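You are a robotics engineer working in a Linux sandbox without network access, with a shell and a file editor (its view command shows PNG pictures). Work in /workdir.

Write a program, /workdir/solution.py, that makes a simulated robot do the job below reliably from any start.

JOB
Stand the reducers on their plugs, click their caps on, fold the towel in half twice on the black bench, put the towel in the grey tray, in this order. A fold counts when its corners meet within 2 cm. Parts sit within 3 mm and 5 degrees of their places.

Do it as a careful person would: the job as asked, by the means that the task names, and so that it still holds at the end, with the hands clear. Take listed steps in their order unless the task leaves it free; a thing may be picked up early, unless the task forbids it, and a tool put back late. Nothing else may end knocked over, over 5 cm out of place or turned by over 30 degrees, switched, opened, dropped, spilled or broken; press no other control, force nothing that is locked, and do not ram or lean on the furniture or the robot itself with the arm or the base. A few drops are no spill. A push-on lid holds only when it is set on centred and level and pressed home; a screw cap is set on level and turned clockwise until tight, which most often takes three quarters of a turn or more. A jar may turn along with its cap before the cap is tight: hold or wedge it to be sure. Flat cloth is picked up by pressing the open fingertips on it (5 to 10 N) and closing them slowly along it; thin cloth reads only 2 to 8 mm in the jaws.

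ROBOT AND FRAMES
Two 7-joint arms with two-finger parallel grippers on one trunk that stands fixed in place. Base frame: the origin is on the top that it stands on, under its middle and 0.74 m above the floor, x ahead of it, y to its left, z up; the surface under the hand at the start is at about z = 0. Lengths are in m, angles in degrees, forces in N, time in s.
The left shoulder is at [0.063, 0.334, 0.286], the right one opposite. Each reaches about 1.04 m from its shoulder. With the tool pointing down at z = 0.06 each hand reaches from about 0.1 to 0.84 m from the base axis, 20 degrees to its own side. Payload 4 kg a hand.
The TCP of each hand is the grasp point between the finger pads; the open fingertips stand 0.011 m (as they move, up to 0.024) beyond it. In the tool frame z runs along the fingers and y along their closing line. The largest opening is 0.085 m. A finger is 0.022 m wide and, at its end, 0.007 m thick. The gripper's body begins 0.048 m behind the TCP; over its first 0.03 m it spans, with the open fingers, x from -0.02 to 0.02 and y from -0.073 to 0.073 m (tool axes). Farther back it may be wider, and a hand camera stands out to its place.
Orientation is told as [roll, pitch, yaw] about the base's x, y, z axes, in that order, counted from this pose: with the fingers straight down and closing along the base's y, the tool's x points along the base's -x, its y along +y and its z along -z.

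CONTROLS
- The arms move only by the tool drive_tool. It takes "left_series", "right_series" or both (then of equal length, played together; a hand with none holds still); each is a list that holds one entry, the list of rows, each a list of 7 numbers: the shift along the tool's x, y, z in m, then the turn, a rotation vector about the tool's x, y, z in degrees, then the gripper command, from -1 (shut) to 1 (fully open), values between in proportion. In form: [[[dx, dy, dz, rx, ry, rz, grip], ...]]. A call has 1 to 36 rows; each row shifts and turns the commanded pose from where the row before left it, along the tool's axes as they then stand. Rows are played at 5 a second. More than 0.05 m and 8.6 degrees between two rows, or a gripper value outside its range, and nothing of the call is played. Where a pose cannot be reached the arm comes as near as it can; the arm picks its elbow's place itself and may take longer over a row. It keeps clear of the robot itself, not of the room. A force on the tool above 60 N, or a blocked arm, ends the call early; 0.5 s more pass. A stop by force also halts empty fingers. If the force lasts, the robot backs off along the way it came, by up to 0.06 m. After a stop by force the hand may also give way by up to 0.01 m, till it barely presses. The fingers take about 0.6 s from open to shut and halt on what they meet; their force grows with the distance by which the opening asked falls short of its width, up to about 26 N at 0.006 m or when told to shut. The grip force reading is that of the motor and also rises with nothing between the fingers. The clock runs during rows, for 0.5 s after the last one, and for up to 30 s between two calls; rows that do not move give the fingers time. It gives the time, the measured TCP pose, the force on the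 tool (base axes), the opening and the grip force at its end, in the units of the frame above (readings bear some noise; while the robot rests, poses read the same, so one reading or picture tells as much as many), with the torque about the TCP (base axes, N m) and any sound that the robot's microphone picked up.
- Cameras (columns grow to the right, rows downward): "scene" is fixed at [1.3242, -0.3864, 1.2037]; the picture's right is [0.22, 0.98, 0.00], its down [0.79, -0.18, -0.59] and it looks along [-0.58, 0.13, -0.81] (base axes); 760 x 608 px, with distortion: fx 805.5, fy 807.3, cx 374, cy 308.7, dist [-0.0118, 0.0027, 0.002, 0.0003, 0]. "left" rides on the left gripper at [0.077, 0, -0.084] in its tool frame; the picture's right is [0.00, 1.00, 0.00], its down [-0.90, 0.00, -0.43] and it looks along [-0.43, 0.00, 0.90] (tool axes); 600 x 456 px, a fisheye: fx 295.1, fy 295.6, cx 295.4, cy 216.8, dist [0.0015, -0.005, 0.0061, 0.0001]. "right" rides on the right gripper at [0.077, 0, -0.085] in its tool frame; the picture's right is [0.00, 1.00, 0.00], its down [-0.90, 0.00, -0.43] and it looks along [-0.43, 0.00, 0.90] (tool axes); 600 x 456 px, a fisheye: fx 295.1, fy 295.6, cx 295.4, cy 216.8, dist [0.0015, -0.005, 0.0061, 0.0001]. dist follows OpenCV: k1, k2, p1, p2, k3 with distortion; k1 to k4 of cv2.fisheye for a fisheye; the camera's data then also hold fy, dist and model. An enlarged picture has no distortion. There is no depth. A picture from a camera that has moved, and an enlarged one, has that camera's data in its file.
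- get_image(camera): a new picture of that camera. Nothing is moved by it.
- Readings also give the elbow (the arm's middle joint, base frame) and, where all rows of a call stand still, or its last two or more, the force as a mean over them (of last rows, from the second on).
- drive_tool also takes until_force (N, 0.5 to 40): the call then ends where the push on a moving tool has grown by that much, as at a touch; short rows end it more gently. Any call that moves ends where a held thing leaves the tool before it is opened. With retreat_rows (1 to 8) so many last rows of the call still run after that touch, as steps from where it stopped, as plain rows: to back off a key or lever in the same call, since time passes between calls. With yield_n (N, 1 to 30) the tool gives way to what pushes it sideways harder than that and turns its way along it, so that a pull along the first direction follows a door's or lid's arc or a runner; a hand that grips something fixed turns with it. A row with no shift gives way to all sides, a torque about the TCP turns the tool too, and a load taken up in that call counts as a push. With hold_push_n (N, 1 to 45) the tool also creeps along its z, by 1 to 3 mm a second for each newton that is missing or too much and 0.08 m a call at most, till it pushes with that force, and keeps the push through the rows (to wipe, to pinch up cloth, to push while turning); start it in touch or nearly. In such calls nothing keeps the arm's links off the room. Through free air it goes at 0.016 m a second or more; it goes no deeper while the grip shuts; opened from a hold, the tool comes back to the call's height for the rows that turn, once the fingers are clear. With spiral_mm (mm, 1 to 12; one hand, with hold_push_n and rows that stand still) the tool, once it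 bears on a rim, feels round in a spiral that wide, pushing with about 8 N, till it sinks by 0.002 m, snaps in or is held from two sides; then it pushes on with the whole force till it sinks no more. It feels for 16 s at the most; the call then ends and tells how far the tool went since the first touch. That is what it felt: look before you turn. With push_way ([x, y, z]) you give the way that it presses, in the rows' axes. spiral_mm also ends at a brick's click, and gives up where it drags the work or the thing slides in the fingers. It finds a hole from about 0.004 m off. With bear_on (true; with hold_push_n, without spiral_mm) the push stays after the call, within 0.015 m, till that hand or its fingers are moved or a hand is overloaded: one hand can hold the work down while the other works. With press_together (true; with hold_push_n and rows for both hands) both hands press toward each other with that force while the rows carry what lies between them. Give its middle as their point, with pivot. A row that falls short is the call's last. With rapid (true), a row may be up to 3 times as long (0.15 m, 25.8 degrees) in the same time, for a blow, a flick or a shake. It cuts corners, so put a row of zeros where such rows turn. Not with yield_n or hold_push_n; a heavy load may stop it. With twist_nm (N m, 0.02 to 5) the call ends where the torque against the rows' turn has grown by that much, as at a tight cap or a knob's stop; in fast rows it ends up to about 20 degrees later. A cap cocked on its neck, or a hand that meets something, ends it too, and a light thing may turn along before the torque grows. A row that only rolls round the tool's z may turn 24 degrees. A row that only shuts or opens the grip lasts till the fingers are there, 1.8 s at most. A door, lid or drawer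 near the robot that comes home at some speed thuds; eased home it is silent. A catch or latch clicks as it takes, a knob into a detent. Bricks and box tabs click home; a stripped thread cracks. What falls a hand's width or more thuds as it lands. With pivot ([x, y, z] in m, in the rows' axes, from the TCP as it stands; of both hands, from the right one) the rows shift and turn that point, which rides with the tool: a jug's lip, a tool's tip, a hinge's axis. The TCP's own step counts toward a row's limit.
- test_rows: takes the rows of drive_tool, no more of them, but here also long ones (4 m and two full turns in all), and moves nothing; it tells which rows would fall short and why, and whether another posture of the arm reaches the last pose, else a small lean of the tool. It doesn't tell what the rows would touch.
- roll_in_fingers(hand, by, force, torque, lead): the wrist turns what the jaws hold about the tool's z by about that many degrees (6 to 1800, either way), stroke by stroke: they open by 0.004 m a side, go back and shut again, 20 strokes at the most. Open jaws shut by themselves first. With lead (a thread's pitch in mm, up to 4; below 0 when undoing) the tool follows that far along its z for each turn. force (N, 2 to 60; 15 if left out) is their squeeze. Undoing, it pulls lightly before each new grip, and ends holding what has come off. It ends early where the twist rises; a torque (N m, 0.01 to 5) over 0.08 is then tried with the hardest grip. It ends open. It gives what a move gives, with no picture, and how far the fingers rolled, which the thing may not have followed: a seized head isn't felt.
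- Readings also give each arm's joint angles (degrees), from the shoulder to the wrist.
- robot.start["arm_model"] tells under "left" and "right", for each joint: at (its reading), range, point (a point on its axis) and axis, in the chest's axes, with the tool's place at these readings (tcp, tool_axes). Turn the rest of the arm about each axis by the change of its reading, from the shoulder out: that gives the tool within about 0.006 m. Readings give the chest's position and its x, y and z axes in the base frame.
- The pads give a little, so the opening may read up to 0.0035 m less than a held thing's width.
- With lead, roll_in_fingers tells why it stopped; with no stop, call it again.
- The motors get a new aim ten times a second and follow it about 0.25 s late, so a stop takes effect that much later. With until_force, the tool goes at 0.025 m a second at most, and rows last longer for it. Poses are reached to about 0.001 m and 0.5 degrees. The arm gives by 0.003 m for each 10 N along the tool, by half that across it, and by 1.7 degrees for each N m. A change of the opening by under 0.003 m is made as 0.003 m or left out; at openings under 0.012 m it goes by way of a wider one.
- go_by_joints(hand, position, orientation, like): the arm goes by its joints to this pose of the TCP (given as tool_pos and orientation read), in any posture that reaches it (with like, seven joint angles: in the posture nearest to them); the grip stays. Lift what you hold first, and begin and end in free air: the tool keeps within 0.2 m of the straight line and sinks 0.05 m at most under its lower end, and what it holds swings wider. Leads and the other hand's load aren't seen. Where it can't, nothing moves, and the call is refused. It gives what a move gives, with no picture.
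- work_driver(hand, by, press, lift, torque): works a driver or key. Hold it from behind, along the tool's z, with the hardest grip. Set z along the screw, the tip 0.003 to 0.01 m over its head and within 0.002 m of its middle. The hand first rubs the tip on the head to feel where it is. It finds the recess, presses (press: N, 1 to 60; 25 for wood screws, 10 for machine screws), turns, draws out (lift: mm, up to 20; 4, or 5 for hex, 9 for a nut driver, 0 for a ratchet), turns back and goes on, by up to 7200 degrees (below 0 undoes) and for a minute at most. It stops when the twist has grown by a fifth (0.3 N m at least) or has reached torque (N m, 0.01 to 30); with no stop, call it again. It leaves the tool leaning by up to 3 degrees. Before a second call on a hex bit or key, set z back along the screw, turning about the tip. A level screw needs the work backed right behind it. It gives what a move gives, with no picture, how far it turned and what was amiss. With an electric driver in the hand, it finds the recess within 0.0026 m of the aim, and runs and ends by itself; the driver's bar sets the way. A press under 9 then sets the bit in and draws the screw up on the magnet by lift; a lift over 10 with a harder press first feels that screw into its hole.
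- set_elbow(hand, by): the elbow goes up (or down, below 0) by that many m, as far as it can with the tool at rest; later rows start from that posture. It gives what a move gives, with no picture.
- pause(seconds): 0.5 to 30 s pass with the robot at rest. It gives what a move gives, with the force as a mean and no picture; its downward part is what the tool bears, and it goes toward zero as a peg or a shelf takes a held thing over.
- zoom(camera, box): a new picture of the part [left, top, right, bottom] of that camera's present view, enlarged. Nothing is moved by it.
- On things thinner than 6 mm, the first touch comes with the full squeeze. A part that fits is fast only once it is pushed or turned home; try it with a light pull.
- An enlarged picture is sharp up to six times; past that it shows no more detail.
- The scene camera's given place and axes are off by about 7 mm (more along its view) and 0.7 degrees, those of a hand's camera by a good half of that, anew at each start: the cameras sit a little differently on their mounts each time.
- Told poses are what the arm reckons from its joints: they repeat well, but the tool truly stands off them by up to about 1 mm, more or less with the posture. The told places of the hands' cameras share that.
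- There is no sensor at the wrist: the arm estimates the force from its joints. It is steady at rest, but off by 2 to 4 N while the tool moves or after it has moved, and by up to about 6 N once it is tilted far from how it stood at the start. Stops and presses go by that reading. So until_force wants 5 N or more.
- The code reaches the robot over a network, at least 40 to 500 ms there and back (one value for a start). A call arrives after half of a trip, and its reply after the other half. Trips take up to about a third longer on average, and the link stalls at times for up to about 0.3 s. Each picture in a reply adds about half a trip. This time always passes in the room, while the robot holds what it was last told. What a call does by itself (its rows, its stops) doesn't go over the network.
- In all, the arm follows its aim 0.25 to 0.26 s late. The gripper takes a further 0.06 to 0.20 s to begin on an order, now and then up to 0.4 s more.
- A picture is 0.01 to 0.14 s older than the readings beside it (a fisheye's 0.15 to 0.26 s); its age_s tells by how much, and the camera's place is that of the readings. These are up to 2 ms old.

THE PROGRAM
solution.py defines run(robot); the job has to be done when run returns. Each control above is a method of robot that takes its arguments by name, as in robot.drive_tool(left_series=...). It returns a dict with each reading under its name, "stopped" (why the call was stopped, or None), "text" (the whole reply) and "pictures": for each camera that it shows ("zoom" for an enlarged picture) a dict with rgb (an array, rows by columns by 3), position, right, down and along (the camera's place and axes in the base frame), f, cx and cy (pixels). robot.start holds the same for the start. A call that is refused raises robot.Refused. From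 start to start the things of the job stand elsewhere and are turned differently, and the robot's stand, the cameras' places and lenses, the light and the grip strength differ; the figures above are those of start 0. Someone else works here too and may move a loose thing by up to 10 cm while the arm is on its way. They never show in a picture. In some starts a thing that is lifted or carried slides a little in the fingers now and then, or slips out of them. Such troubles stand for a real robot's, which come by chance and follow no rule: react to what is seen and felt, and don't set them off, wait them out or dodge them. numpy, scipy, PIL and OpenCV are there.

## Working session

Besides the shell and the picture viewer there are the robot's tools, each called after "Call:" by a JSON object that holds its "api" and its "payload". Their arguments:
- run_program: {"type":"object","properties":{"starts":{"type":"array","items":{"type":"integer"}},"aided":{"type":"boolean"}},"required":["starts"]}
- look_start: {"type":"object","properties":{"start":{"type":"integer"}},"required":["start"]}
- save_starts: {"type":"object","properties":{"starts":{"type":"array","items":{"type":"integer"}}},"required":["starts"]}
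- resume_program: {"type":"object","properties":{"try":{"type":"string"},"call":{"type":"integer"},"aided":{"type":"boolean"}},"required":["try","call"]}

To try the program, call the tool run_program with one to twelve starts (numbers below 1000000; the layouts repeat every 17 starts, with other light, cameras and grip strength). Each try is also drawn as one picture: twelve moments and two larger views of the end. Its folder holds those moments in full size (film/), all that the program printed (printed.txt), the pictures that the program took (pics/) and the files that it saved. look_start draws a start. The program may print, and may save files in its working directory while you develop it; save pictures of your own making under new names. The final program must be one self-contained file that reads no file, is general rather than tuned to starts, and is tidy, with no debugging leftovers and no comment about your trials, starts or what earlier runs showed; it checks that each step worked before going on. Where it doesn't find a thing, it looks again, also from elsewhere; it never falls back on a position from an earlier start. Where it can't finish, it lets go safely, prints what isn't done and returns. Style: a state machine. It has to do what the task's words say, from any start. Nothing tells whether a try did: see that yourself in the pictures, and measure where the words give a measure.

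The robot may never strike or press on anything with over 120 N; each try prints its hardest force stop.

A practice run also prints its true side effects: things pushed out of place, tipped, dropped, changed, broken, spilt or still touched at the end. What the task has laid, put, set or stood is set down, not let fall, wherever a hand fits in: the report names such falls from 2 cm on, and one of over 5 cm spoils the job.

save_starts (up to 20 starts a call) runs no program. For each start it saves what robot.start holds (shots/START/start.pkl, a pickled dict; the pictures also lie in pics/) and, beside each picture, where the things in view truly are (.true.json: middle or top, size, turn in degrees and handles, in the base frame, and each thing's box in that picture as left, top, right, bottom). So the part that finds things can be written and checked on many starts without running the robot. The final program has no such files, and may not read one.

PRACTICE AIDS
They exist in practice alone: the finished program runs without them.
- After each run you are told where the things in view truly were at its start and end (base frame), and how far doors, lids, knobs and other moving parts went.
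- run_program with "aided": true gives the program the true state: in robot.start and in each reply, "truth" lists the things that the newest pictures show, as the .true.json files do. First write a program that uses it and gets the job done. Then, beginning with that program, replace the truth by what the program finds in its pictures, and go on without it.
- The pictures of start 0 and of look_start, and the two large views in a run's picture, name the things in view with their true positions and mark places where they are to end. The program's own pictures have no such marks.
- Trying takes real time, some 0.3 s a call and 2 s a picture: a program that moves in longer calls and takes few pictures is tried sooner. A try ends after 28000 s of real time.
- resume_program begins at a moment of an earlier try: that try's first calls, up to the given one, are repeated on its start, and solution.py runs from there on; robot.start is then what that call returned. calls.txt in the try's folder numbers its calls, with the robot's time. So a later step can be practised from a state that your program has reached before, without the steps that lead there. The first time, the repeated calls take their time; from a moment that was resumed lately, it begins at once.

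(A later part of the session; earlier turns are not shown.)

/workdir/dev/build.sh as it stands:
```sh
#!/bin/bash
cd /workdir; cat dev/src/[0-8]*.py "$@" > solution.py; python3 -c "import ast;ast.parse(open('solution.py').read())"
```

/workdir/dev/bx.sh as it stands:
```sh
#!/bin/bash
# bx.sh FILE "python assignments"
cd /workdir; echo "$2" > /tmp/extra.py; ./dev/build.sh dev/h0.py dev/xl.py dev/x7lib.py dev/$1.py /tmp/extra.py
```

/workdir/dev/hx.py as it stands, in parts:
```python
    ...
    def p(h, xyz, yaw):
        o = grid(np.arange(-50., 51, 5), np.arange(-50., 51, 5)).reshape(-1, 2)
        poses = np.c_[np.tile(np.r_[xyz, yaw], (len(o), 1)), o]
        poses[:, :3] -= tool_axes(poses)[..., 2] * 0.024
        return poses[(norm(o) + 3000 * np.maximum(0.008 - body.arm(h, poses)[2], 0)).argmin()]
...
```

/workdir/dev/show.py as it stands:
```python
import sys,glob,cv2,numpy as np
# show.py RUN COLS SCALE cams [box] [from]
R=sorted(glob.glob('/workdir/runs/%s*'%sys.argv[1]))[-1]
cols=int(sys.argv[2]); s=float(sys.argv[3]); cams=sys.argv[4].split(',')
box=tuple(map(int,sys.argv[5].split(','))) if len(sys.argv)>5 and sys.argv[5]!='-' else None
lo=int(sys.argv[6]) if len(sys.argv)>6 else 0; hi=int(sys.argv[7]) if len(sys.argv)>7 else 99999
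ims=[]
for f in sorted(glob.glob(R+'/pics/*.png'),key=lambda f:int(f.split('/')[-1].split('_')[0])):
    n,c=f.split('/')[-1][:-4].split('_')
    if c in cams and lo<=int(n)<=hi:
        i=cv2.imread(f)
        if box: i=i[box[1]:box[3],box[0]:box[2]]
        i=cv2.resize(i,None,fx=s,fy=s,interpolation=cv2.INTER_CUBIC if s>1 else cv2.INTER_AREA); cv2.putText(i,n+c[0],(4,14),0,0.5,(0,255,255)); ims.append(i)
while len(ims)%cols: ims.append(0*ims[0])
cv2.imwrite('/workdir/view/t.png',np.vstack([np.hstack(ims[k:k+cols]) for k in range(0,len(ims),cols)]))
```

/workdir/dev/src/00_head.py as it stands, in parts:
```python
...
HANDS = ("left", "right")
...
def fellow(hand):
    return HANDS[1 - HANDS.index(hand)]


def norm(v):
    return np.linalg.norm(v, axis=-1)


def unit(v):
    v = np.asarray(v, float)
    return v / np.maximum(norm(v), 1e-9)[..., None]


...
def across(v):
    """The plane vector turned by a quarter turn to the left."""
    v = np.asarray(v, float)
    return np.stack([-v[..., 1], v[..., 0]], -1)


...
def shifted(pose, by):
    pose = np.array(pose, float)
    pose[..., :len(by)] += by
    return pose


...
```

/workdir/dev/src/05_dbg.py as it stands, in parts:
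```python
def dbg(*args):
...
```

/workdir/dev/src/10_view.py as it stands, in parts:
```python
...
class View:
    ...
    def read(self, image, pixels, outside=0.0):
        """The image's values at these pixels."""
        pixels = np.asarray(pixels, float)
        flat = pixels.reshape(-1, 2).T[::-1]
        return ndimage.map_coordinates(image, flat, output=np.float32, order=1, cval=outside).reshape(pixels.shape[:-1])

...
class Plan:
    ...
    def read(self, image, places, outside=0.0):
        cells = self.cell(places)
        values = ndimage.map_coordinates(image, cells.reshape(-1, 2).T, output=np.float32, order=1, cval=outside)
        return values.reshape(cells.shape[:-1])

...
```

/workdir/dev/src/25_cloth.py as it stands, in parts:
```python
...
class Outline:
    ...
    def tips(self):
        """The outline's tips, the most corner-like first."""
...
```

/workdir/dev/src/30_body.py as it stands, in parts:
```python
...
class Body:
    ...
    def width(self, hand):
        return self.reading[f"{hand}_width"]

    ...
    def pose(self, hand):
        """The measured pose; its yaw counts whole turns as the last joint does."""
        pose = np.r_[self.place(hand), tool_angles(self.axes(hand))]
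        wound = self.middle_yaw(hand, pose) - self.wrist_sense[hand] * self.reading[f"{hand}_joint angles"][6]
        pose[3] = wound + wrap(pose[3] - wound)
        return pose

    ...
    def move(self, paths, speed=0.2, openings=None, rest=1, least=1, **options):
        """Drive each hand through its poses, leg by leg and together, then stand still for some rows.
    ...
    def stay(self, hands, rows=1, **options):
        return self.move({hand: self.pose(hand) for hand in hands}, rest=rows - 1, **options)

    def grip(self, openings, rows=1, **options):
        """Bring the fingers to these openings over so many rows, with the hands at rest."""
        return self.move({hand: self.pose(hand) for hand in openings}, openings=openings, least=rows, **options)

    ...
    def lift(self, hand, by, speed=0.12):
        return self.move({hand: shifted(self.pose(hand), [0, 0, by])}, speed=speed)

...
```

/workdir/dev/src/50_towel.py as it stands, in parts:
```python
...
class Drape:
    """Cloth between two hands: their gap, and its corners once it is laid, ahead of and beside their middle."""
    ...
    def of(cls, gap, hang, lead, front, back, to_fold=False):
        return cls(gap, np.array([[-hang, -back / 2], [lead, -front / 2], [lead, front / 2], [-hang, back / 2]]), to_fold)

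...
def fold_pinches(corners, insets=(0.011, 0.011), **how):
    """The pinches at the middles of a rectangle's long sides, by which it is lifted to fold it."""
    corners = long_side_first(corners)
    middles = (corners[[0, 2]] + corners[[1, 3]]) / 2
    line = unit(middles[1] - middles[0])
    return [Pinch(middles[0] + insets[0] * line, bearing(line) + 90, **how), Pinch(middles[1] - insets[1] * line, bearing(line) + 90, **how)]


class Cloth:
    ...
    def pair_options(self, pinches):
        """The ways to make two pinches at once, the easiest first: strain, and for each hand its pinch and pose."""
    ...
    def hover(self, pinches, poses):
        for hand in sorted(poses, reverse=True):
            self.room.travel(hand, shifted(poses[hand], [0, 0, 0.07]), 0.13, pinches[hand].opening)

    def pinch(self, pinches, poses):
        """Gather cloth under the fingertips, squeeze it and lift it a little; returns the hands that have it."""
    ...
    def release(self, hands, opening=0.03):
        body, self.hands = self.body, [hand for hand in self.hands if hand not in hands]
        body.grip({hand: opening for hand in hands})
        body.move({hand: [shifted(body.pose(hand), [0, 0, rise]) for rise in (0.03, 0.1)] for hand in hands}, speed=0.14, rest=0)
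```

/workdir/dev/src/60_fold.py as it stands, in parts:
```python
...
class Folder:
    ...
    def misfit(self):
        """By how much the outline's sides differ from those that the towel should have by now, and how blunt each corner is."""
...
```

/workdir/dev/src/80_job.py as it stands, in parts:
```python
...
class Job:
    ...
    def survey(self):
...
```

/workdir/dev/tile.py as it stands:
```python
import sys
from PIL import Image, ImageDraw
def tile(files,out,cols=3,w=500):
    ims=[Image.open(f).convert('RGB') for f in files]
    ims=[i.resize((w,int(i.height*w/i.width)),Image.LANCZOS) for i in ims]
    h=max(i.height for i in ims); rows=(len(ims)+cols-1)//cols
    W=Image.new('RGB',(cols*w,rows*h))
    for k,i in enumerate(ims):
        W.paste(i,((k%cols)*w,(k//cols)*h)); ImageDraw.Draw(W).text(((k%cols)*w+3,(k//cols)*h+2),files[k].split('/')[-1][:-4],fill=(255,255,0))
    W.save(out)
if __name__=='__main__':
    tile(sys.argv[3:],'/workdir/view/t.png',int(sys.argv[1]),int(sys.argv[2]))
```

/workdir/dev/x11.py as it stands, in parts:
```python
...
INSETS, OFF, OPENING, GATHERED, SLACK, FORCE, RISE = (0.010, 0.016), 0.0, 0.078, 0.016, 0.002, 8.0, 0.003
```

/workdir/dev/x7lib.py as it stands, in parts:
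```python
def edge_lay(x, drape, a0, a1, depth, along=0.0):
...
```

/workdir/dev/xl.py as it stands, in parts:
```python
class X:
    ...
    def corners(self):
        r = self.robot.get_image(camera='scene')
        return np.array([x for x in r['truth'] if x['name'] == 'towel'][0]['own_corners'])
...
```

Call:
{"api": "resume_program", "payload": {"try": "062_start0", "call": 557, "aided": true}}

```text
start 0: the program ran to its end; ended at 988 s after 22 calls; force stops 0; side effects: none; picture: runs/071_start0/film.png
truly, at the start (base frame, m): large reducer middle [0.805, -0.401, 0.023], turned -83.0 degrees; large reducer middle [0.718, -0.228, 0.023], turned -55.0 degrees; large reducer middle [0.387, -0.254, 0.023], turned -158.0 degrees; small reducer middle [0.684, -0.306, 0.02], turned 96.0 degrees; small reducer middle [0.812, -0.285, 0.02], turned -21.0 degrees; small reducer middle [0.52, 0.029, 0.02], turned -91.0 degrees; red dust cap middle [0.512, -0.146, 0.006], turned -63.0 degrees; red dust cap middle [0.616, -0.102, 0.006], turned 61.0 degrees; red dust cap middle [0.555, -0.222, 0.006], turned 106.0 degrees; yellow dust cap middle [0.495, -0.305, 0.006], turned 42.0 degrees; yellow dust cap middle [0.421, 0.016, 0.006], turned 32.0 degrees; yellow dust cap middle [0.446, 0.079, 0.006], turned 170.0 degrees; towel middle [0.345, -0.087, 0.021], its own corners [[0.435, -0.16, 0.01], [0.35, -0.189, 0.001], [0.306, -0.098, 0.023], [0.37, 0.016, 0.001]], 27% lying open; black bench top [0.341, -0.225, 0.0], turned 135.0 degrees; towel tray top [0.153, 0.121, 0.004], turned 139.0 degrees; fittings leaflet middle [0.32, -0.529, 0.133], turned 127.0 degrees
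truly, at the end (base frame, m): large reducer middle [0.647, -0.485, 0.035], turned -92.0 degrees; large reducer middle [0.541, -0.379, 0.035], turned -62.0 degrees; large reducer middle [0.594, -0.432, 0.035], turned -153.0 degrees; small reducer middle [0.591, -0.328, 0.032], turned 94.0 degrees; small reducer middle [0.697, -0.435, 0.032], turned -20.0 degrees; small reducer middle [0.644, -0.382, 0.032], turned -94.0 degrees; red dust cap middle [0.594, -0.432, 0.054], turned -67.0 degrees; red dust cap middle [0.647, -0.485, 0.054], turned 61.0 degrees; red dust cap middle [0.541, -0.379, 0.054], turned 122.0 degrees; yellow dust cap middle [0.591, -0.328, 0.049], turned 90.0 degrees; yellow dust cap middle [0.697, -0.435, 0.049], turned 25.0 degrees; yellow dust cap middle [0.644, -0.382, 0.049], turned 135.0 degrees; towel middle [0.493, -0.031, 0.005], its own corners [[0.479, 0.08, 0.002], [0.484, 0.083, 0.011], [0.527, 0.085, 0.001], [0.483, 0.078, 0.009]], 28% lying open; black bench top [0.341, -0.225, 0.0], turned 135.0 degrees; towel tray top [0.153, 0.121, 0.004], turned 139.0 degrees; grey tray middle [0.153, 0.121, 0.013], turned 139.0 degrees
```

```bash
cd /workdir; R=$(ls -d runs/* | tail -1); echo $R; cut -c1-230 $R/dbg.txt
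```

```text
runs/071_start0
layout 0
  pressed l [0.466 0.023 0.016 254.2 -0.200 -0.100] [0.000 2.8 7.6] r [0.420 -0.143 0.015 74.6 -0.200 0.200] [0.500 1.2 9.3]
  pinched [left right] [4.8 3.9]
    [pinch] [[0.364 0.061 0.008] [0.571 0.001 0.008] [0.594 -0.024 0.001] [0.365 0.060 0.001]] sides [0.216 0.035 0.244 0.007] diag [0.245 0.214] open 0.410 top 0.049 MAX 245 245
    [pinch] [[0.364 0.061 0.008] [0.571 0.001 0.008] [0.594 -0.024 0.001] [0.365 0.060 0.001]] sides [0.216 0.035 0.244 0.007] diag [0.245 0.214] open 0.410 top 0.049 MAX 245 245
  carried [0.635 0.075 0.144 127.1 0.172] miss [-0.424 0.180 0.326 -0.008 0.316] [4.8 3.9] None
    [hang] [[0.568 0.146 0.037] [0.591 0.161 0.036] [0.594 0.129 -0.002] [0.585 0.152 0.037]] sides [0.027 0.050 0.046 0.018] diag [0.050 0.011] open 0.060 top 0.178 MAX 50 32
  carried [0.457 -0.061 0.008 127.6 0.171] miss [0.544 -0.589 0.400 0.554 -1.0] [5.1 3.9] None
    [laid] [[0.480 0.080 0.002] [0.485 0.082 0.011] [0.527 0.084 0.001] [0.483 0.078 0.009]] sides [0.010 0.043 0.045 0.008] diag [0.047 0.005] open 0.240 top 0.041 MAX 47 47
    [survey] [[0.479 0.080 0.002] [0.484 0.083 0.011] [0.527 0.085 0.001] [0.483 0.078 0.009]] sides [0.011 0.044 0.045 0.008] diag [0.048 0.005] open 0.280 top 0.025 MAX 48 48
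  outline 1 area 0.282 hidden 0 [[[0.365 -0.004] 0.337] [[0.609 -0.072] 1.0] [[0.498 -0.152] 2.0] [[0.528 0.082] 4.6] [[0.480 0.083] 10.7]]
  shape 2 sides [-2.4 -9.3 9.7 45.2] skew -15.2 stray 21.2 blunt [1.8 6.2 0.472 31.6] [[0.364 -0.005] [0.490 -0.154] [0.608 -0.075] [0.520 0.114]]
```

```bash
cd /workdir; ./dev/bx.sh x11 "FORCE=18.0"
```

```text
(no output)
```

Call:
{"api": "resume_program", "payload": {"try": "062_start0", "call": 557, "aided": true}}

```text
start 0: the program ran to its end; ended at 1022 s after 24 calls; force stops 0; side effects: none; picture: runs/072_start0/film.png
truly, at the start (base frame, m): large reducer middle [0.805, -0.401, 0.023], turned -83.0 degrees; large reducer middle [0.718, -0.228, 0.023], turned -55.0 degrees; large reducer middle [0.387, -0.254, 0.023], turned -158.0 degrees; small reducer middle [0.684, -0.306, 0.02], turned 96.0 degrees; small reducer middle [0.812, -0.285, 0.02], turned -21.0 degrees; small reducer middle [0.52, 0.029, 0.02], turned -91.0 degrees; red dust cap middle [0.512, -0.146, 0.006], turned -63.0 degrees; red dust cap middle [0.616, -0.102, 0.006], turned 61.0 degrees; red dust cap middle [0.555, -0.222, 0.006], turned 106.0 degrees; yellow dust cap middle [0.495, -0.305, 0.006], turned 42.0 degrees; yellow dust cap middle [0.421, 0.016, 0.006], turned 32.0 degrees; yellow dust cap middle [0.446, 0.079, 0.006], turned 170.0 degrees; towel middle [0.345, -0.087, 0.021], its own corners [[0.435, -0.16, 0.01], [0.35, -0.189, 0.001], [0.306, -0.098, 0.023], [0.37, 0.016, 0.001]], 27% lying open; black bench top [0.341, -0.225, 0.0], turned 135.0 degrees; towel tray top [0.153, 0.121, 0.004], turned 139.0 degrees; fittings leaflet middle [0.32, -0.529, 0.133], turned 127.0 degrees
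truly, at the end (base frame, m): large reducer middle [0.647, -0.485, 0.035], turned -92.0 degrees; large reducer middle [0.541, -0.379, 0.035], turned -62.0 degrees; large reducer middle [0.594, -0.432, 0.035], turned -153.0 degrees; small reducer middle [0.591, -0.328, 0.032], turned 94.0 degrees; small reducer middle [0.697, -0.435, 0.032], turned -20.0 degrees; small reducer middle [0.644, -0.382, 0.032], turned -94.0 degrees; red dust cap middle [0.594, -0.432, 0.054], turned -67.0 degrees; red dust cap middle [0.647, -0.485, 0.054], turned 61.0 degrees; red dust cap middle [0.541, -0.379, 0.054], turned 122.0 degrees; yellow dust cap middle [0.591, -0.328, 0.049], turned 90.0 degrees; yellow dust cap middle [0.697, -0.435, 0.049], turned 25.0 degrees; yellow dust cap middle [0.644, -0.382, 0.049], turned 135.0 degrees; towel middle [0.486, -0.044, 0.007], its own corners [[0.35, -0.002, 0.008], [0.506, 0.09, 0.004], [0.625, 0.054, -0.008], [0.354, -0.001, 0.001]], 40% lying open; black bench top [0.341, -0.225, 0.0], turned 135.0 degrees
```

```bash
cd /workdir; ./dev/bx.sh x11 "FORCE=18.0; OPENING=0.05; GATHERED=0.014; RISE=0.004"
```

```text
(no output)
```

Call:
{"api": "resume_program", "payload": {"try": "062_start0", "call": 557, "aided": true}}

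```text
start 0: the program ran to its end; ended at 988 s after 24 calls; force stops 0; side effects: none; picture: runs/073_start0/film.png
truly, at the start (base frame, m): large reducer middle [0.805, -0.401, 0.023], turned -83.0 degrees; large reducer middle [0.718, -0.228, 0.023], turned -55.0 degrees; large reducer middle [0.387, -0.254, 0.023], turned -158.0 degrees; small reducer middle [0.684, -0.306, 0.02], turned 96.0 degrees; small reducer middle [0.812, -0.285, 0.02], turned -21.0 degrees; small reducer middle [0.52, 0.029, 0.02], turned -91.0 degrees; red dust cap middle [0.512, -0.146, 0.006], turned -63.0 degrees; red dust cap middle [0.616, -0.102, 0.006], turned 61.0 degrees; red dust cap middle [0.555, -0.222, 0.006], turned 106.0 degrees; yellow dust cap middle [0.495, -0.305, 0.006], turned 42.0 degrees; yellow dust cap middle [0.421, 0.016, 0.006], turned 32.0 degrees; yellow dust cap middle [0.446, 0.079, 0.006], turned 170.0 degrees; towel middle [0.345, -0.087, 0.021], its own corners [[0.435, -0.16, 0.01], [0.35, -0.189, 0.001], [0.306, -0.098, 0.023], [0.37, 0.016, 0.001]], 27% lying open; black bench top [0.341, -0.225, 0.0], turned 135.0 degrees; towel tray top [0.153, 0.121, 0.004], turned 139.0 degrees; fittings leaflet middle [0.32, -0.529, 0.133], turned 127.0 degrees
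truly, at the end (base frame, m): large reducer middle [0.647, -0.485, 0.035], turned -92.0 degrees; large reducer middle [0.541, -0.379, 0.035], turned -62.0 degrees; large reducer middle [0.594, -0.432, 0.035], turned -153.0 degrees; small reducer middle [0.591, -0.328, 0.032], turned 94.0 degrees; small reducer middle [0.697, -0.435, 0.032], turned -20.0 degrees; small reducer middle [0.644, -0.382, 0.032], turned -94.0 degrees; red dust cap middle [0.594, -0.432, 0.054], turned -67.0 degrees; red dust cap middle [0.647, -0.485, 0.054], turned 61.0 degrees; red dust cap middle [0.541, -0.379, 0.054], turned 122.0 degrees; yellow dust cap middle [0.591, -0.328, 0.049], turned 90.0 degrees; yellow dust cap middle [0.697, -0.435, 0.049], turned 25.0 degrees; yellow dust cap middle [0.644, -0.382, 0.049], turned 135.0 degrees; towel middle [0.538, -0.027, 0.006], its own corners [[0.49, 0.094, 0.001], [0.502, 0.089, 0.007], [0.682, -0.002, -0.002], [0.629, 0.049, -0.026]], 34% lying open; black bench top [0.341, -0.225, 0.0], turned 135.0 degrees; towel tray top [0.153, 0.121, 0.004], turned 139.0 degrees
```

```bash
cd /workdir; cat > dev/res.sh <<'EOF'
#!/bin/bash
cd /workdir; for R in $(ls -d runs/* | tail -${1:-1}); do echo $R; grep -v -E '^layout|outline|unmoved' $R/dbg.txt | awk '{k=$1; if(k=="[pinch]"&&p==k) next; p=k; print}' | sed -E 's/ sides \[[^]]*\] diag \[[^]]*\] open [0-9.]*//; s/0\.([0-9]{3})/\1/g' | cut -c1-170; done; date
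EOF
chmod +x dev/res.sh; ./dev/res.sh 2
```

```text
runs/072_start0
  pressed l [467 022 015 254.6 -400 300] [-2.1 2.6 18.5] r [421 -144 014 74.5 -500 -200] [-800 -1.7 18.7]
  pinched [left right] [85.2 3.9]
    [pinch] [[360 063 005] [578 011 007] [591 -002 001] [360 062 001]] top 037 MAX 240 240
  carried [442 -061 027 75.0 173] miss [-193.5 -136.1 -117.1 -52.1 1.4] [16.5 3.9] stopped in row 3 (left hand): the held thing left the tool; the commanded pose is now t
    [hang] [[351 052 008] [576 006 007] [590 -007 001] [353 051 001]] top 047 MAX 246 246
  carried [457 -060 010 126.8 171] miss [299 053 2.5 -263 -385] [3.3 3.9] None
    [laid] [[351 -003 014] [505 090 004] [625 054 -008] [356 -001 001]] top 038 MAX 281 280
    [survey] [[350 -002 008] [506 090 004] [625 054 -008] [354 -001 001]] top 041 MAX 281 281
  shape 2 sides [8.8 38.8 117.6 55.8] skew 77.6 stray 36.1 blunt [4.7 -4.6 58.9 10.3] [[433 -183] [611 -077] [638 111] [342 002]]
runs/073_start0
  pressed l [467 022 023 254.2 -200 200] [-2.5 4.6 19.2] r [421 -144 022 74.5 -400 -100] [-1.1 -2.2 18.1]
  pinched [left right] [2.7 3.6]
    [pinch] [[346 065 009] [588 -002 007] [603 -016 001] [337 062 001]] top 028 MAX 277 277
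  carried [635 075 159 127.1 171] miss [-607 196 641 037 -855] [2.7 3.3] None
    [hang] [[575 146 033] [588 156 031] [687 012 -056] [649 031 -046]] top 177 MAX 196 175
  carried [457 -060 008 127.4 171] miss [-152 -131 300 322 -652] [2.7 2.7] None
    [laid] [[490 095 002] [503 089 006] [681 -002 001] [630 050 -024]] top 034 MAX 214 214
    [survey] [[490 094 001] [502 089 007] [682 -002 -002] [629 049 -026]] top 034 MAX 215 215
  shape 2 sides [3.5 115.6 64.7 -18.1] skew 108.7 stray 30.8 blunt [2.9 15.9 54.8 520] [[379 006] [505 -151] [728 -004] [482 089]]
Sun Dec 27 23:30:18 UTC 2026
```

```bash
cd /workdir; cat > dev/x12.py <<'EOF'

def moved(x, what, c0, along):
    t = [t for t in x.robot.get_image(camera='scene')['truth'] if t['name'] == 'towel'][0]; c = np.array(t['own_corners'])
    dbg('   ', what, 'along', ((c - c0)[:, :2] @ along * 1e3).round().astype(int), 'across', ((c - c0)[:, :2] @ across(along) * 1e3).round().astype(int), 'top', t['top_z'] * 1e3, [x.body.width(h) * 1e3 for h in HANDS])

def run(robot):
    x = X(robot); f = x.f; cloth = x.cloth; b = x.body
    f.folds = 1; f.laid_by = np.array([[0.42, -0.14]])
    k = np.array([[0.274, -0.116], [0.560, -0.192], [0.617, 0.001], [0.323, 0.076]])
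    along, c0 = unit(k[1] - k[0]), x.corners()
    pinches = fold_pinches(k, INSETS, opening=OPENING, gathered=GATHERED, force=FORCE, rise=RISE)
    drape = Drape.of(norm(pinches[0].place - pinches[1].place) - SLACK, 0.147 - LEAD, LEAD, 0.196, 0.196)
    strain, shared, poses = cloth.pair_options(pinches)[0]
    first = [h for h in HANDS if shared[h] is pinches[0]][0]; second = fellow(first)
    cloth.hover(shared, poses)
    cloth.pinch(shared, {first: poses[first]})
    b.lift(first, LIFT)
    moved(x, 'first', c0, along); robot.get_image(camera=second)
    b.move({second: shifted(poses[second], [0, 0, 0.018])}); robot.get_image(camera=second)
    cloth.pinch(shared, {second: poses[second]})
    moved(x, 'second', c0, along)
    for h in HANDS: robot.get_image(camera=h)
    edge_lay(x, drape, -8, -8, 0.17)
    cloth.release(HANDS, 0.04); f.folds = 2
    f.survey(); f.misfit()
INSETS, OPENING, GATHERED, SLACK, FORCE, RISE, LEAD, LIFT = (0.010, 0.022), 0.052, 0.014, 0.002, 6.0, 0.004, 0.026, 0.015
EOF
./dev/bx.sh x12 ""
```

```text
(no output)
```

Call:
{"api": "resume_program", "payload": {"try": "062_start0", "call": 557, "aided": true}}

```text
start 0: the program ran to its end; ended at 1002 s after 38 calls; force stops 0; side effects: none; picture: runs/074_start0/film.png
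truly, at the start (base frame, m): large reducer middle [0.805, -0.401, 0.023], turned -83.0 degrees; large reducer middle [0.718, -0.228, 0.023], turned -55.0 degrees; large reducer middle [0.387, -0.254, 0.023], turned -158.0 degrees; small reducer middle [0.684, -0.306, 0.02], turned 96.0 degrees; small reducer middle [0.812, -0.285, 0.02], turned -21.0 degrees; small reducer middle [0.52, 0.029, 0.02], turned -91.0 degrees; red dust cap middle [0.512, -0.146, 0.006], turned -63.0 degrees; red dust cap middle [0.616, -0.102, 0.006], turned 61.0 degrees; red dust cap middle [0.555, -0.222, 0.006], turned 106.0 degrees; yellow dust cap middle [0.495, -0.305, 0.006], turned 42.0 degrees; yellow dust cap middle [0.421, 0.016, 0.006], turned 32.0 degrees; yellow dust cap middle [0.446, 0.079, 0.006], turned 170.0 degrees; towel middle [0.345, -0.087, 0.021], its own corners [[0.435, -0.16, 0.01], [0.35, -0.189, 0.001], [0.306, -0.098, 0.023], [0.37, 0.016, 0.001]], 27% lying open; black bench top [0.341, -0.225, 0.0], turned 135.0 degrees; towel tray top [0.153, 0.121, 0.004], turned 139.0 degrees; fittings leaflet middle [0.32, -0.529, 0.133], turned 127.0 degrees
truly, at the end (base frame, m): large reducer middle [0.647, -0.485, 0.035], turned -92.0 degrees; large reducer middle [0.541, -0.379, 0.035], turned -62.0 degrees; large reducer middle [0.594, -0.432, 0.035], turned -153.0 degrees; small reducer middle [0.591, -0.328, 0.032], turned 94.0 degrees; small reducer middle [0.697, -0.435, 0.032], turned -20.0 degrees; small reducer middle [0.644, -0.382, 0.032], turned -94.0 degrees; red dust cap middle [0.594, -0.432, 0.054], turned -67.0 degrees; red dust cap middle [0.647, -0.485, 0.054], turned 61.0 degrees; red dust cap middle [0.541, -0.379, 0.054], turned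 122.0 degrees; yellow dust cap middle [0.591, -0.328, 0.049], turned 90.0 degrees; yellow dust cap middle [0.697, -0.435, 0.049], turned 25.0 degrees; yellow dust cap middle [0.644, -0.382, 0.049], turned 135.0 degrees; towel middle [0.523, -0.025, 0.007], its own corners [[0.488, 0.093, 0.001], [0.503, 0.084, 0.002], [0.611, 0.056, 0.011], [0.605, 0.062, 0.013]], 31% lying open; black bench top [0.341, -0.225, 0.0], turned 135.0 degrees; towel tray top [0.153, 0.121, 0.004], turned 139.0 degrees
```

```bash
cd /workdir; ./dev/res.sh 1; python3 dev/show.py 074 3 1.0 left,right 60,60,540,400
```

```text
runs/074_start0
  pressed r [420 -144 022 74.7 -100 200] [000 -400 5.5]
  pinched [right] [3.9]
    first along [3 -2 -3 3] across [-20 -20 -19 -19] top 48.0 [51.9 3.9]
  pressed l [464 017 023 254.9 100 000] [100 3.5 7.5]
  pinched [left] [2.7]
    second along [20 -18 -18 20] across [-7 -10 -8 -7] top 48.0 [2.7 3.9]
  carried [636 074 150 127.0 165] miss [901 -594 -583 -071 -203] [2.7 3.9] None
    [hang] [[572 145 024] [592 160 029] [655 080 -046] [578 044 001]] top 168 MAX 127 117
  carried [457 -061 008 127.6 165] miss [294 -989 350 496 -752] [2.7 4.5] None
    [laid] [[489 093 001] [503 083 002] [611 054 012] [605 060 014]] top 031 MAX 129 128
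    [survey] [[488 093 001] [503 084 002] [611 056 011] [605 062 013]] top 034 MAX 129 128
  shape 2 sides [-160 135.7 88.8 -24.4] skew 138.0 stray 38.1 blunt [5.2 3.5 135.1 057] [[378 004] [505 -148] [750 000] [476 084]]
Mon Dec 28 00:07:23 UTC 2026
```

View /workdir/view/t.png

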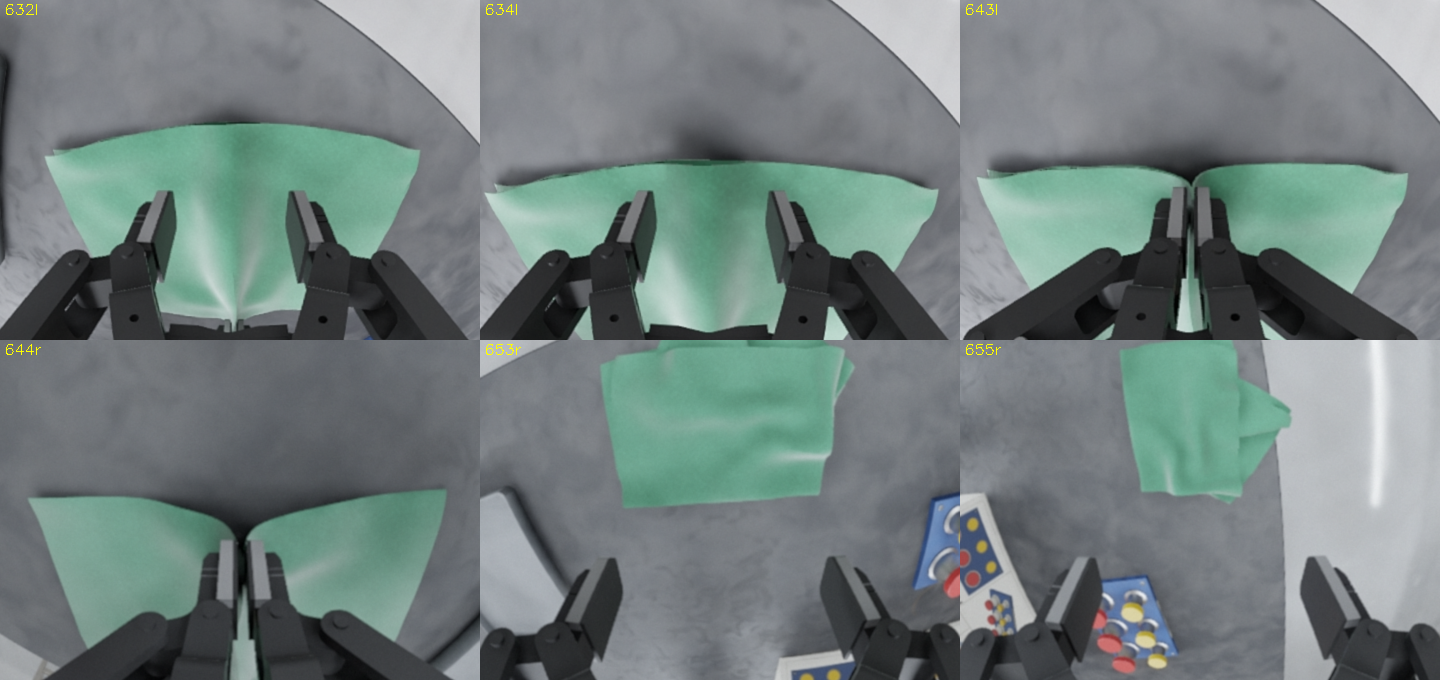

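```bash
cd /workdir; ./dev/bx.sh x12 "OPENING=0.078; GATHERED=0.016; RISE=0.003; LEAD=0.036; INSETS=(0.010,0.018); FORCE=6.0; LIFT=0.005"
```

```text
(no output)
```

Call:
{"api": "resume_program", "payload": {"try": "062_start0", "call": 557, "aided": true}}

```text
start 0: the program ran to its end; ended at 1006 s after 36 calls; force stops 0; side effects: none; picture: runs/075_start0/film.png
truly, at the start (base frame, m): large reducer middle [0.805, -0.401, 0.023], turned -83.0 degrees; large reducer middle [0.718, -0.228, 0.023], turned -55.0 degrees; large reducer middle [0.387, -0.254, 0.023], turned -158.0 degrees; small reducer middle [0.684, -0.306, 0.02], turned 96.0 degrees; small reducer middle [0.812, -0.285, 0.02], turned -21.0 degrees; small reducer middle [0.52, 0.029, 0.02], turned -91.0 degrees; red dust cap middle [0.512, -0.146, 0.006], turned -63.0 degrees; red dust cap middle [0.616, -0.102, 0.006], turned 61.0 degrees; red dust cap middle [0.555, -0.222, 0.006], turned 106.0 degrees; yellow dust cap middle [0.495, -0.305, 0.006], turned 42.0 degrees; yellow dust cap middle [0.421, 0.016, 0.006], turned 32.0 degrees; yellow dust cap middle [0.446, 0.079, 0.006], turned 170.0 degrees; towel middle [0.345, -0.087, 0.021], its own corners [[0.435, -0.16, 0.01], [0.35, -0.189, 0.001], [0.306, -0.098, 0.023], [0.37, 0.016, 0.001]], 27% lying open; black bench top [0.341, -0.225, 0.0], turned 135.0 degrees; towel tray top [0.153, 0.121, 0.004], turned 139.0 degrees; fittings leaflet middle [0.32, -0.529, 0.133], turned 127.0 degrees
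truly, at the end (base frame, m): large reducer middle [0.647, -0.485, 0.035], turned -92.0 degrees; large reducer middle [0.541, -0.379, 0.035], turned -62.0 degrees; large reducer middle [0.594, -0.432, 0.035], turned -153.0 degrees; small reducer middle [0.591, -0.328, 0.032], turned 94.0 degrees; small reducer middle [0.697, -0.435, 0.032], turned -20.0 degrees; small reducer middle [0.644, -0.382, 0.032], turned -94.0 degrees; red dust cap middle [0.594, -0.432, 0.054], turned -67.0 degrees; red dust cap middle [0.647, -0.485, 0.054], turned 61.0 degrees; red dust cap middle [0.541, -0.379, 0.054], turned 122.0 degrees; yellow dust cap middle [0.591, -0.328, 0.049], turned 90.0 degrees; yellow dust cap middle [0.697, -0.435, 0.049], turned 25.0 degrees; yellow dust cap middle [0.644, -0.382, 0.049], turned 135.0 degrees; towel middle [0.495, -0.033, 0.005], its own corners [[0.479, 0.077, 0.001], [0.489, 0.077, 0.012], [0.526, 0.089, 0.001], [0.481, 0.076, 0.008]], 28% lying open; black bench top [0.341, -0.225, 0.0], turned 135.0 degrees; towel tray top [0.153, 0.121, 0.004], turned 139.0 degrees; grey tray middle [0.153, 0.121, 0.013], turned 139.0 degrees
```

```bash
cd /workdir; ./dev/res.sh 1; python3 dev/show.py 075 3 1.0 left,right 60,60,540,400
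```

```text
runs/075_start0
  pressed r [420 -144 015 74.4 200 100] [-100 600 7.1]
  pinched [right] [3.9]
    first along [7 -1 -2 5] across [-30 -33 -31 -29] top 46.0 [80.1 3.9]
  pressed l [466 021 016 254.6 000 000] [-700 2.3 5.7]
  pinched [left] [4.8]
    second along [38 -35 -16 34] across [-8 -15 -21 -8] top 51.0 [4.8 3.9]
  carried [636 075 141 127.0 169] miss [933 -413 431 -092 -747] [4.5 3.6] None
    [hang] [[572 141 033] [601 150 033] [604 126 -005] [590 150 036]] top 176 MAX 52 35
  carried [457 -061 009 127.2 169] miss [373 -1.1 1.1 112 -447] [4.5 3.6] None
    [laid] [[479 077 001] [489 075 012] [527 088 001] [482 076 007]] top 042 MAX 49 49
    [survey] [[479 077 001] [489 077 012] [526 089 001] [481 076 008]] top 029 MAX 49 49
  shape 2 sides [-12.6 -1.5 17.2 43.6] skew 6.4 stray 12.8 blunt [2.0 3.6 12.1 21.4] [[367 -009] [489 -150] [623 -083] [523 107]]
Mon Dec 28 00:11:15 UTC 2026
```

View /workdir/view/t.png

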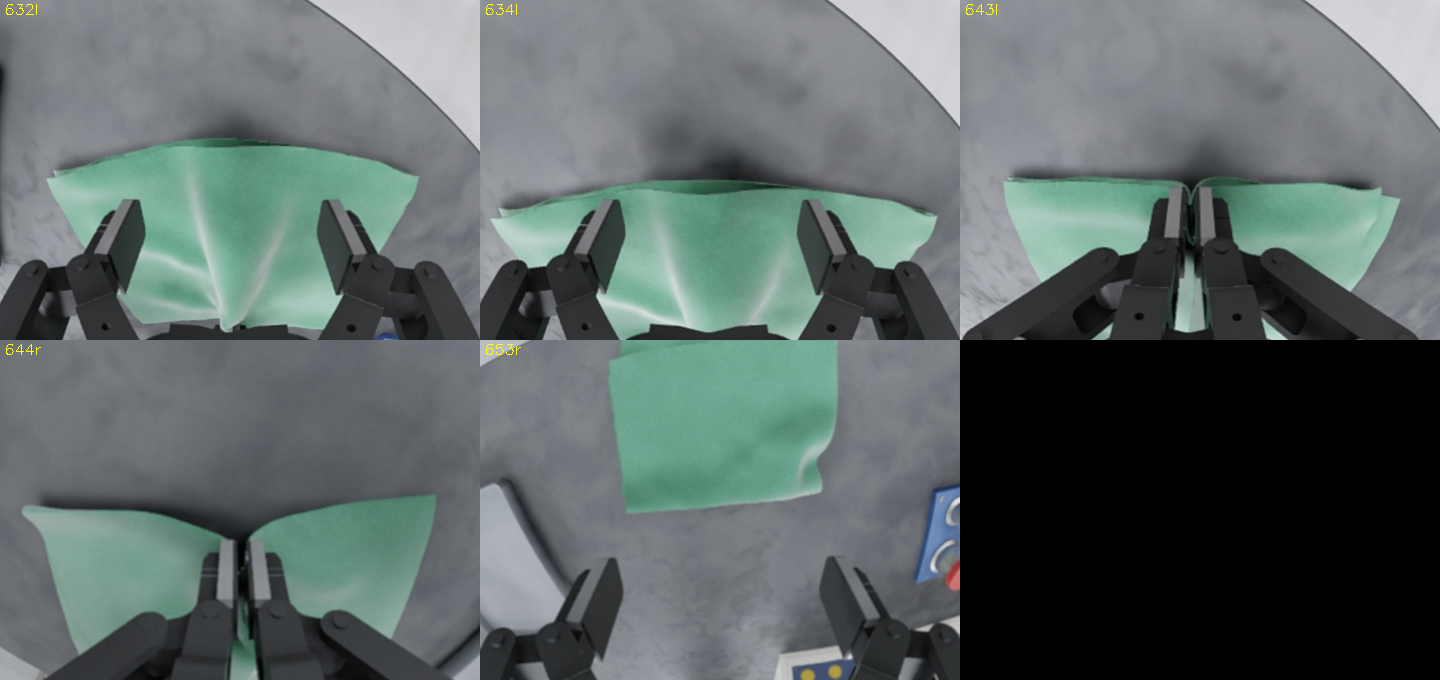

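```bash
cd /workdir; cat > dev/x13.py <<'EOF'

def moved(x, what, c0, along):
    t = [t for t in x.robot.get_image(camera='scene')['truth'] if t['name'] == 'towel'][0]; c = np.array(t['own_corners'])
    dbg('   ', what, 'along', ((c - c0)[:, :2] @ along * 1e3).round().astype(int), 'across', ((c - c0)[:, :2] @ across(along) * 1e3).round().astype(int), 'top', t['top_z'] * 1e3, [x.body.width(h) * 1e3 for h in HANDS], x.body.tips('left')[2] * 1e3)

def run(robot):
    x = X(robot); f = x.f; cloth = x.cloth; b = x.body
    k = np.array([[0.274, -0.116], [0.560, -0.192], [0.617, 0.001], [0.323, 0.076]])
    along, c0 = unit(k[1] - k[0]), x.corners()
    pinches = fold_pinches(k, INSETS, opening=0.052, gathered=0.014, force=6.0, rise=0.004)
    strain, shared, poses = cloth.pair_options(pinches)[0]
    cloth.hover(shared, poses)
    cloth.pinch(shared, {'right': poses['right']})
    h = 'left'; P = {h: poses[h]}
    def see(what):
        robot.zoom(camera=h, box=[235, 190, 355, 310]); moved(x, what, c0, along)
    b.move({h: shifted(P[h], [0, 0, 0.018])}); b.move(P, speed=0.06); b.stay(P, 4, hold_push_n=6.0)
    for g in (0.028, 0.016, 0.010):
        b.grip({h: g}, rows=3, hold_push_n=6.0, rest=0); see('g%.0f' % (g * 1e3))
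    b.move({h: shifted(b.pose(h), [0, 0, 0.0015])}, rest=0)
    for g in (0.006, 0.0):
        b.grip({h: g}, rest=1); see('g%.0f' % (g * 1e3))
    for z in (0.008, 0.012, 0.02):
        b.move({k: shifted(b.pose(k), [0, 0, z]) for k in HANDS}, speed=0.06); see('up')
INSETS = (0.010, 0.030)
EOF
./dev/bx.sh x13 ""
```

```text
(no output)
```

Call:
{"api": "resume_program", "payload": {"try": "062_start0", "call": 557, "aided": true}}

```text
start 0: the program ran to its end; ended at 982 s after 39 calls; force stops 0; side effects: glass cloth is still touched; picture: runs/076_start0/film.png
truly, at the start (base frame, m): large reducer middle [0.805, -0.401, 0.023], turned -83.0 degrees; large reducer middle [0.718, -0.228, 0.023], turned -55.0 degrees; large reducer middle [0.387, -0.254, 0.023], turned -158.0 degrees; small reducer middle [0.684, -0.306, 0.02], turned 96.0 degrees; small reducer middle [0.812, -0.285, 0.02], turned -21.0 degrees; small reducer middle [0.52, 0.029, 0.02], turned -91.0 degrees; red dust cap middle [0.512, -0.146, 0.006], turned -63.0 degrees; red dust cap middle [0.616, -0.102, 0.006], turned 61.0 degrees; red dust cap middle [0.555, -0.222, 0.006], turned 106.0 degrees; yellow dust cap middle [0.495, -0.305, 0.006], turned 42.0 degrees; yellow dust cap middle [0.421, 0.016, 0.006], turned 32.0 degrees; yellow dust cap middle [0.446, 0.079, 0.006], turned 170.0 degrees; towel middle [0.345, -0.087, 0.021], its own corners [[0.435, -0.16, 0.01], [0.35, -0.189, 0.001], [0.306, -0.098, 0.023], [0.37, 0.016, 0.001]], 27% lying open; black bench top [0.341, -0.225, 0.0], turned 135.0 degrees; towel tray top [0.153, 0.121, 0.004], turned 139.0 degrees; fittings leaflet middle [0.32, -0.529, 0.133], turned 127.0 degrees
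truly, at the end (base frame, m): large reducer middle [0.647, -0.485, 0.035], turned -92.0 degrees; large reducer middle [0.541, -0.379, 0.035], turned -62.0 degrees; large reducer middle [0.594, -0.432, 0.035], turned -153.0 degrees; small reducer middle [0.591, -0.328, 0.032], turned 94.0 degrees; small reducer middle [0.697, -0.435, 0.032], turned -20.0 degrees; small reducer middle [0.644, -0.382, 0.032], turned -94.0 degrees; red dust cap middle [0.594, -0.432, 0.054], turned -67.0 degrees; red dust cap middle [0.647, -0.485, 0.054], turned 61.0 degrees; red dust cap middle [0.541, -0.379, 0.054], turned 122.0 degrees; yellow dust cap middle [0.591, -0.328, 0.049], turned 90.0 degrees; yellow dust cap middle [0.697, -0.435, 0.049], turned 25.0 degrees; yellow dust cap middle [0.644, -0.382, 0.049], turned 135.0 degrees; towel middle [0.442, -0.059, 0.016], its own corners [[0.359, 0.056, 0.009], [0.573, -0.004, 0.008], [0.575, -0.006, 0.001], [0.359, 0.056, 0.001]], 39% lying open; black bench top [0.341, -0.225, 0.0], turned 135.0 degrees; towel tray top [0.153, 0.121, 0.004], turned 139.0 degrees; grey tray middle [0.153, 0.121, 0.013], turned 139.0 degrees
```

```bash
cd /workdir; ./dev/res.sh 1; ls runs/076*/pics | grep png | tr '\n' ' '; python3 dev/tile.py 4 380 runs/076*/pics/*zoom.png
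```

```text
runs/076_start0
  pressed r [420 -144 022 74.7 -100 -100] [-500 000 6.0]
  pinched [right] [4.8]
    g28 along [15 -13 -12 11] across [-5 -10 -8 -7] top 33.0 [25.5 3.9] 2.9
    g16 along [20 -19 -18 16] across [-2 -5 -4 -3] top 33.0 [15.3 3.9] 3.4
    g10 along [20 -20 -19 16] across [-2 -5 -3 -3] top 33.0 [9.6 3.9] 3.1
    g6 along [21 -20 -19 16] across [-1 -5 -3 -3] top 33.0 [5.7 3.9] 3.2
    g0 along [21 -20 -19 17] across [-1 -5 -3 -3] top 33.0 [4.8 3.9] 3.2
    up along [22 -16 -20 18] across [-1 -8 -2 -2] top 41.0 [4.8 3.9] 9.7
    up along [27 -20 -25 22] across [-3 -10 -4 -5] top 53.0 [4.8 3.9] 21.6
    up along [36 -31 -35 31] across [-6 -11 -5 -7] top 72.0 [4.8 3.9] 42.2
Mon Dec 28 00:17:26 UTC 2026
619_scene.png 620_scene.png 634_zoom.png 635_scene.png 637_zoom.png 638_scene.png 640_zoom.png 641_scene.png 644_zoom.png 645_scene.png 647_zoom.png 648_scene.png 650_zoom.png 651_scene.png 653_zoom.png 654_scene.png 656_zoom.png 657_scene.png 
```

View /workdir/view/t.png

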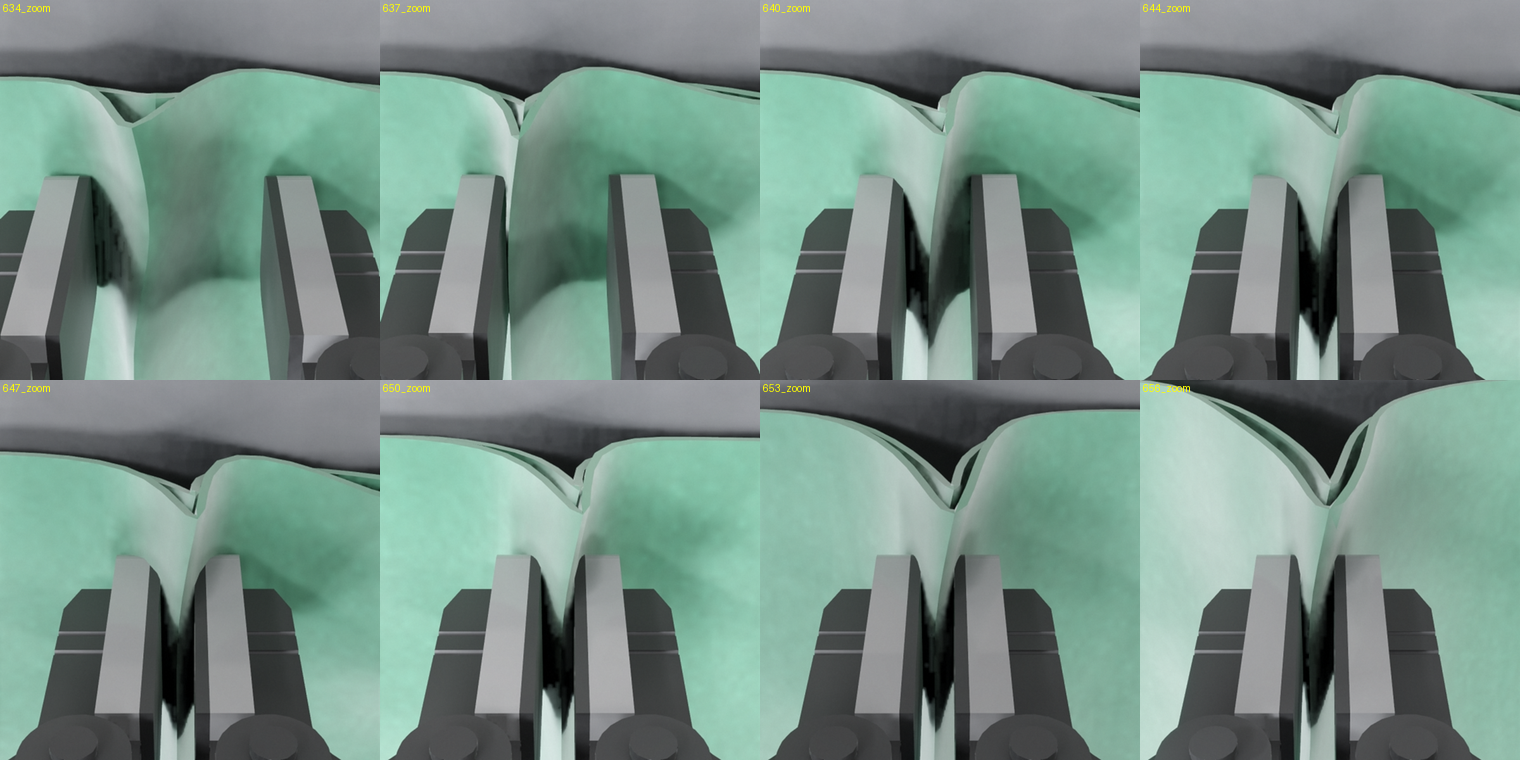

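```bash
cd /workdir; python3 - <<'EOF'
s=open('dev/x12.py').read()
s=s.replace("    drape = Drape.of(","    for p in pinches: p.place = p.place + OFF * along\n    drape = Drape.of(")
s=s.replace("    b.lift(first, LIFT)\n","").replace("; robot.get_image(camera=second)\n    b.move({second: shifted(poses[second], [0, 0, 0.018])}); robot.get_image(camera=second)","")
s=s.replace("    for h in HANDS: robot.get_image(camera=h)\n","")
s=s.replace("INSETS, OPENING, GATHERED, SLACK, FORCE, RISE, LEAD, LIFT = (0.010, 0.022), 0.052, 0.014, 0.002, 6.0, 0.004, 0.026, 0.015","INSETS, OPENING, GATHERED, SLACK, FORCE, RISE, LEAD, OFF = (0.010, 0.024), 0.052, 0.010, 0.002, 6.0, 0.0015, 0.022, 0.0")
open('dev/x12.py','w').write(s)
EOF
./dev/bx.sh x12 ""
```

```text
(no output)
```

Call:
{"api": "resume_program", "payload": {"try": "062_start0", "call": 557, "aided": true}}

```text
start 0: the program ran to its end; ended at 991 s after 30 calls; force stops 0; side effects: none; picture: runs/077_start0/film.png
truly, at the start (base frame, m): large reducer middle [0.805, -0.401, 0.023], turned -83.0 degrees; large reducer middle [0.718, -0.228, 0.023], turned -55.0 degrees; large reducer middle [0.387, -0.254, 0.023], turned -158.0 degrees; small reducer middle [0.684, -0.306, 0.02], turned 96.0 degrees; small reducer middle [0.812, -0.285, 0.02], turned -21.0 degrees; small reducer middle [0.52, 0.029, 0.02], turned -91.0 degrees; red dust cap middle [0.512, -0.146, 0.006], turned -63.0 degrees; red dust cap middle [0.616, -0.102, 0.006], turned 61.0 degrees; red dust cap middle [0.555, -0.222, 0.006], turned 106.0 degrees; yellow dust cap middle [0.495, -0.305, 0.006], turned 42.0 degrees; yellow dust cap middle [0.421, 0.016, 0.006], turned 32.0 degrees; yellow dust cap middle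 [0.446, 0.079, 0.006], turned 170.0 degrees; towel middle [0.345, -0.087, 0.021], its own corners [[0.435, -0.16, 0.01], [0.35, -0.189, 0.001], [0.306, -0.098, 0.023], [0.37, 0.016, 0.001]], 27% lying open; black bench top [0.341, -0.225, 0.0], turned 135.0 degrees; towel tray top [0.153, 0.121, 0.004], turned 139.0 degrees; fittings leaflet middle [0.32, -0.529, 0.133], turned 127.0 degrees
truly, at the end (base frame, m): large reducer middle [0.647, -0.485, 0.035], turned -92.0 degrees; large reducer middle [0.541, -0.379, 0.035], turned -62.0 degrees; large reducer middle [0.594, -0.432, 0.035], turned -153.0 degrees; small reducer middle [0.591, -0.328, 0.032], turned 94.0 degrees; small reducer middle [0.697, -0.435, 0.032], turned -20.0 degrees; small reducer middle [0.644, -0.382, 0.032], turned -94.0 degrees; red dust cap middle [0.594, -0.432, 0.054], turned -67.0 degrees; red dust cap middle [0.647, -0.485, 0.054], turned 61.0 degrees; red dust cap middle [0.541, -0.379, 0.054], turned 122.0 degrees; yellow dust cap middle [0.591, -0.328, 0.049], turned 90.0 degrees; yellow dust cap middle [0.697, -0.435, 0.049], turned 25.0 degrees; yellow dust cap middle [0.644, -0.382, 0.049], turned 135.0 degrees; towel middle [0.497, -0.018, 0.004], its own corners [[0.488, 0.095, 0.001], [0.493, 0.095, 0.011], [0.493, 0.096, 0.007], [0.494, 0.096, 0.005]], 26% lying open; black bench top [0.341, -0.225, 0.0], turned 135.0 degrees; towel tray top [0.153, 0.121, 0.004], turned 139.0 degrees; grey tray middle [0.153, 0.121, 0.013], turned 139.0 degrees
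```

```bash
cd /workdir; ./dev/bx.sh x12 "OFF=-0.004"
```

```text
(no output)
```

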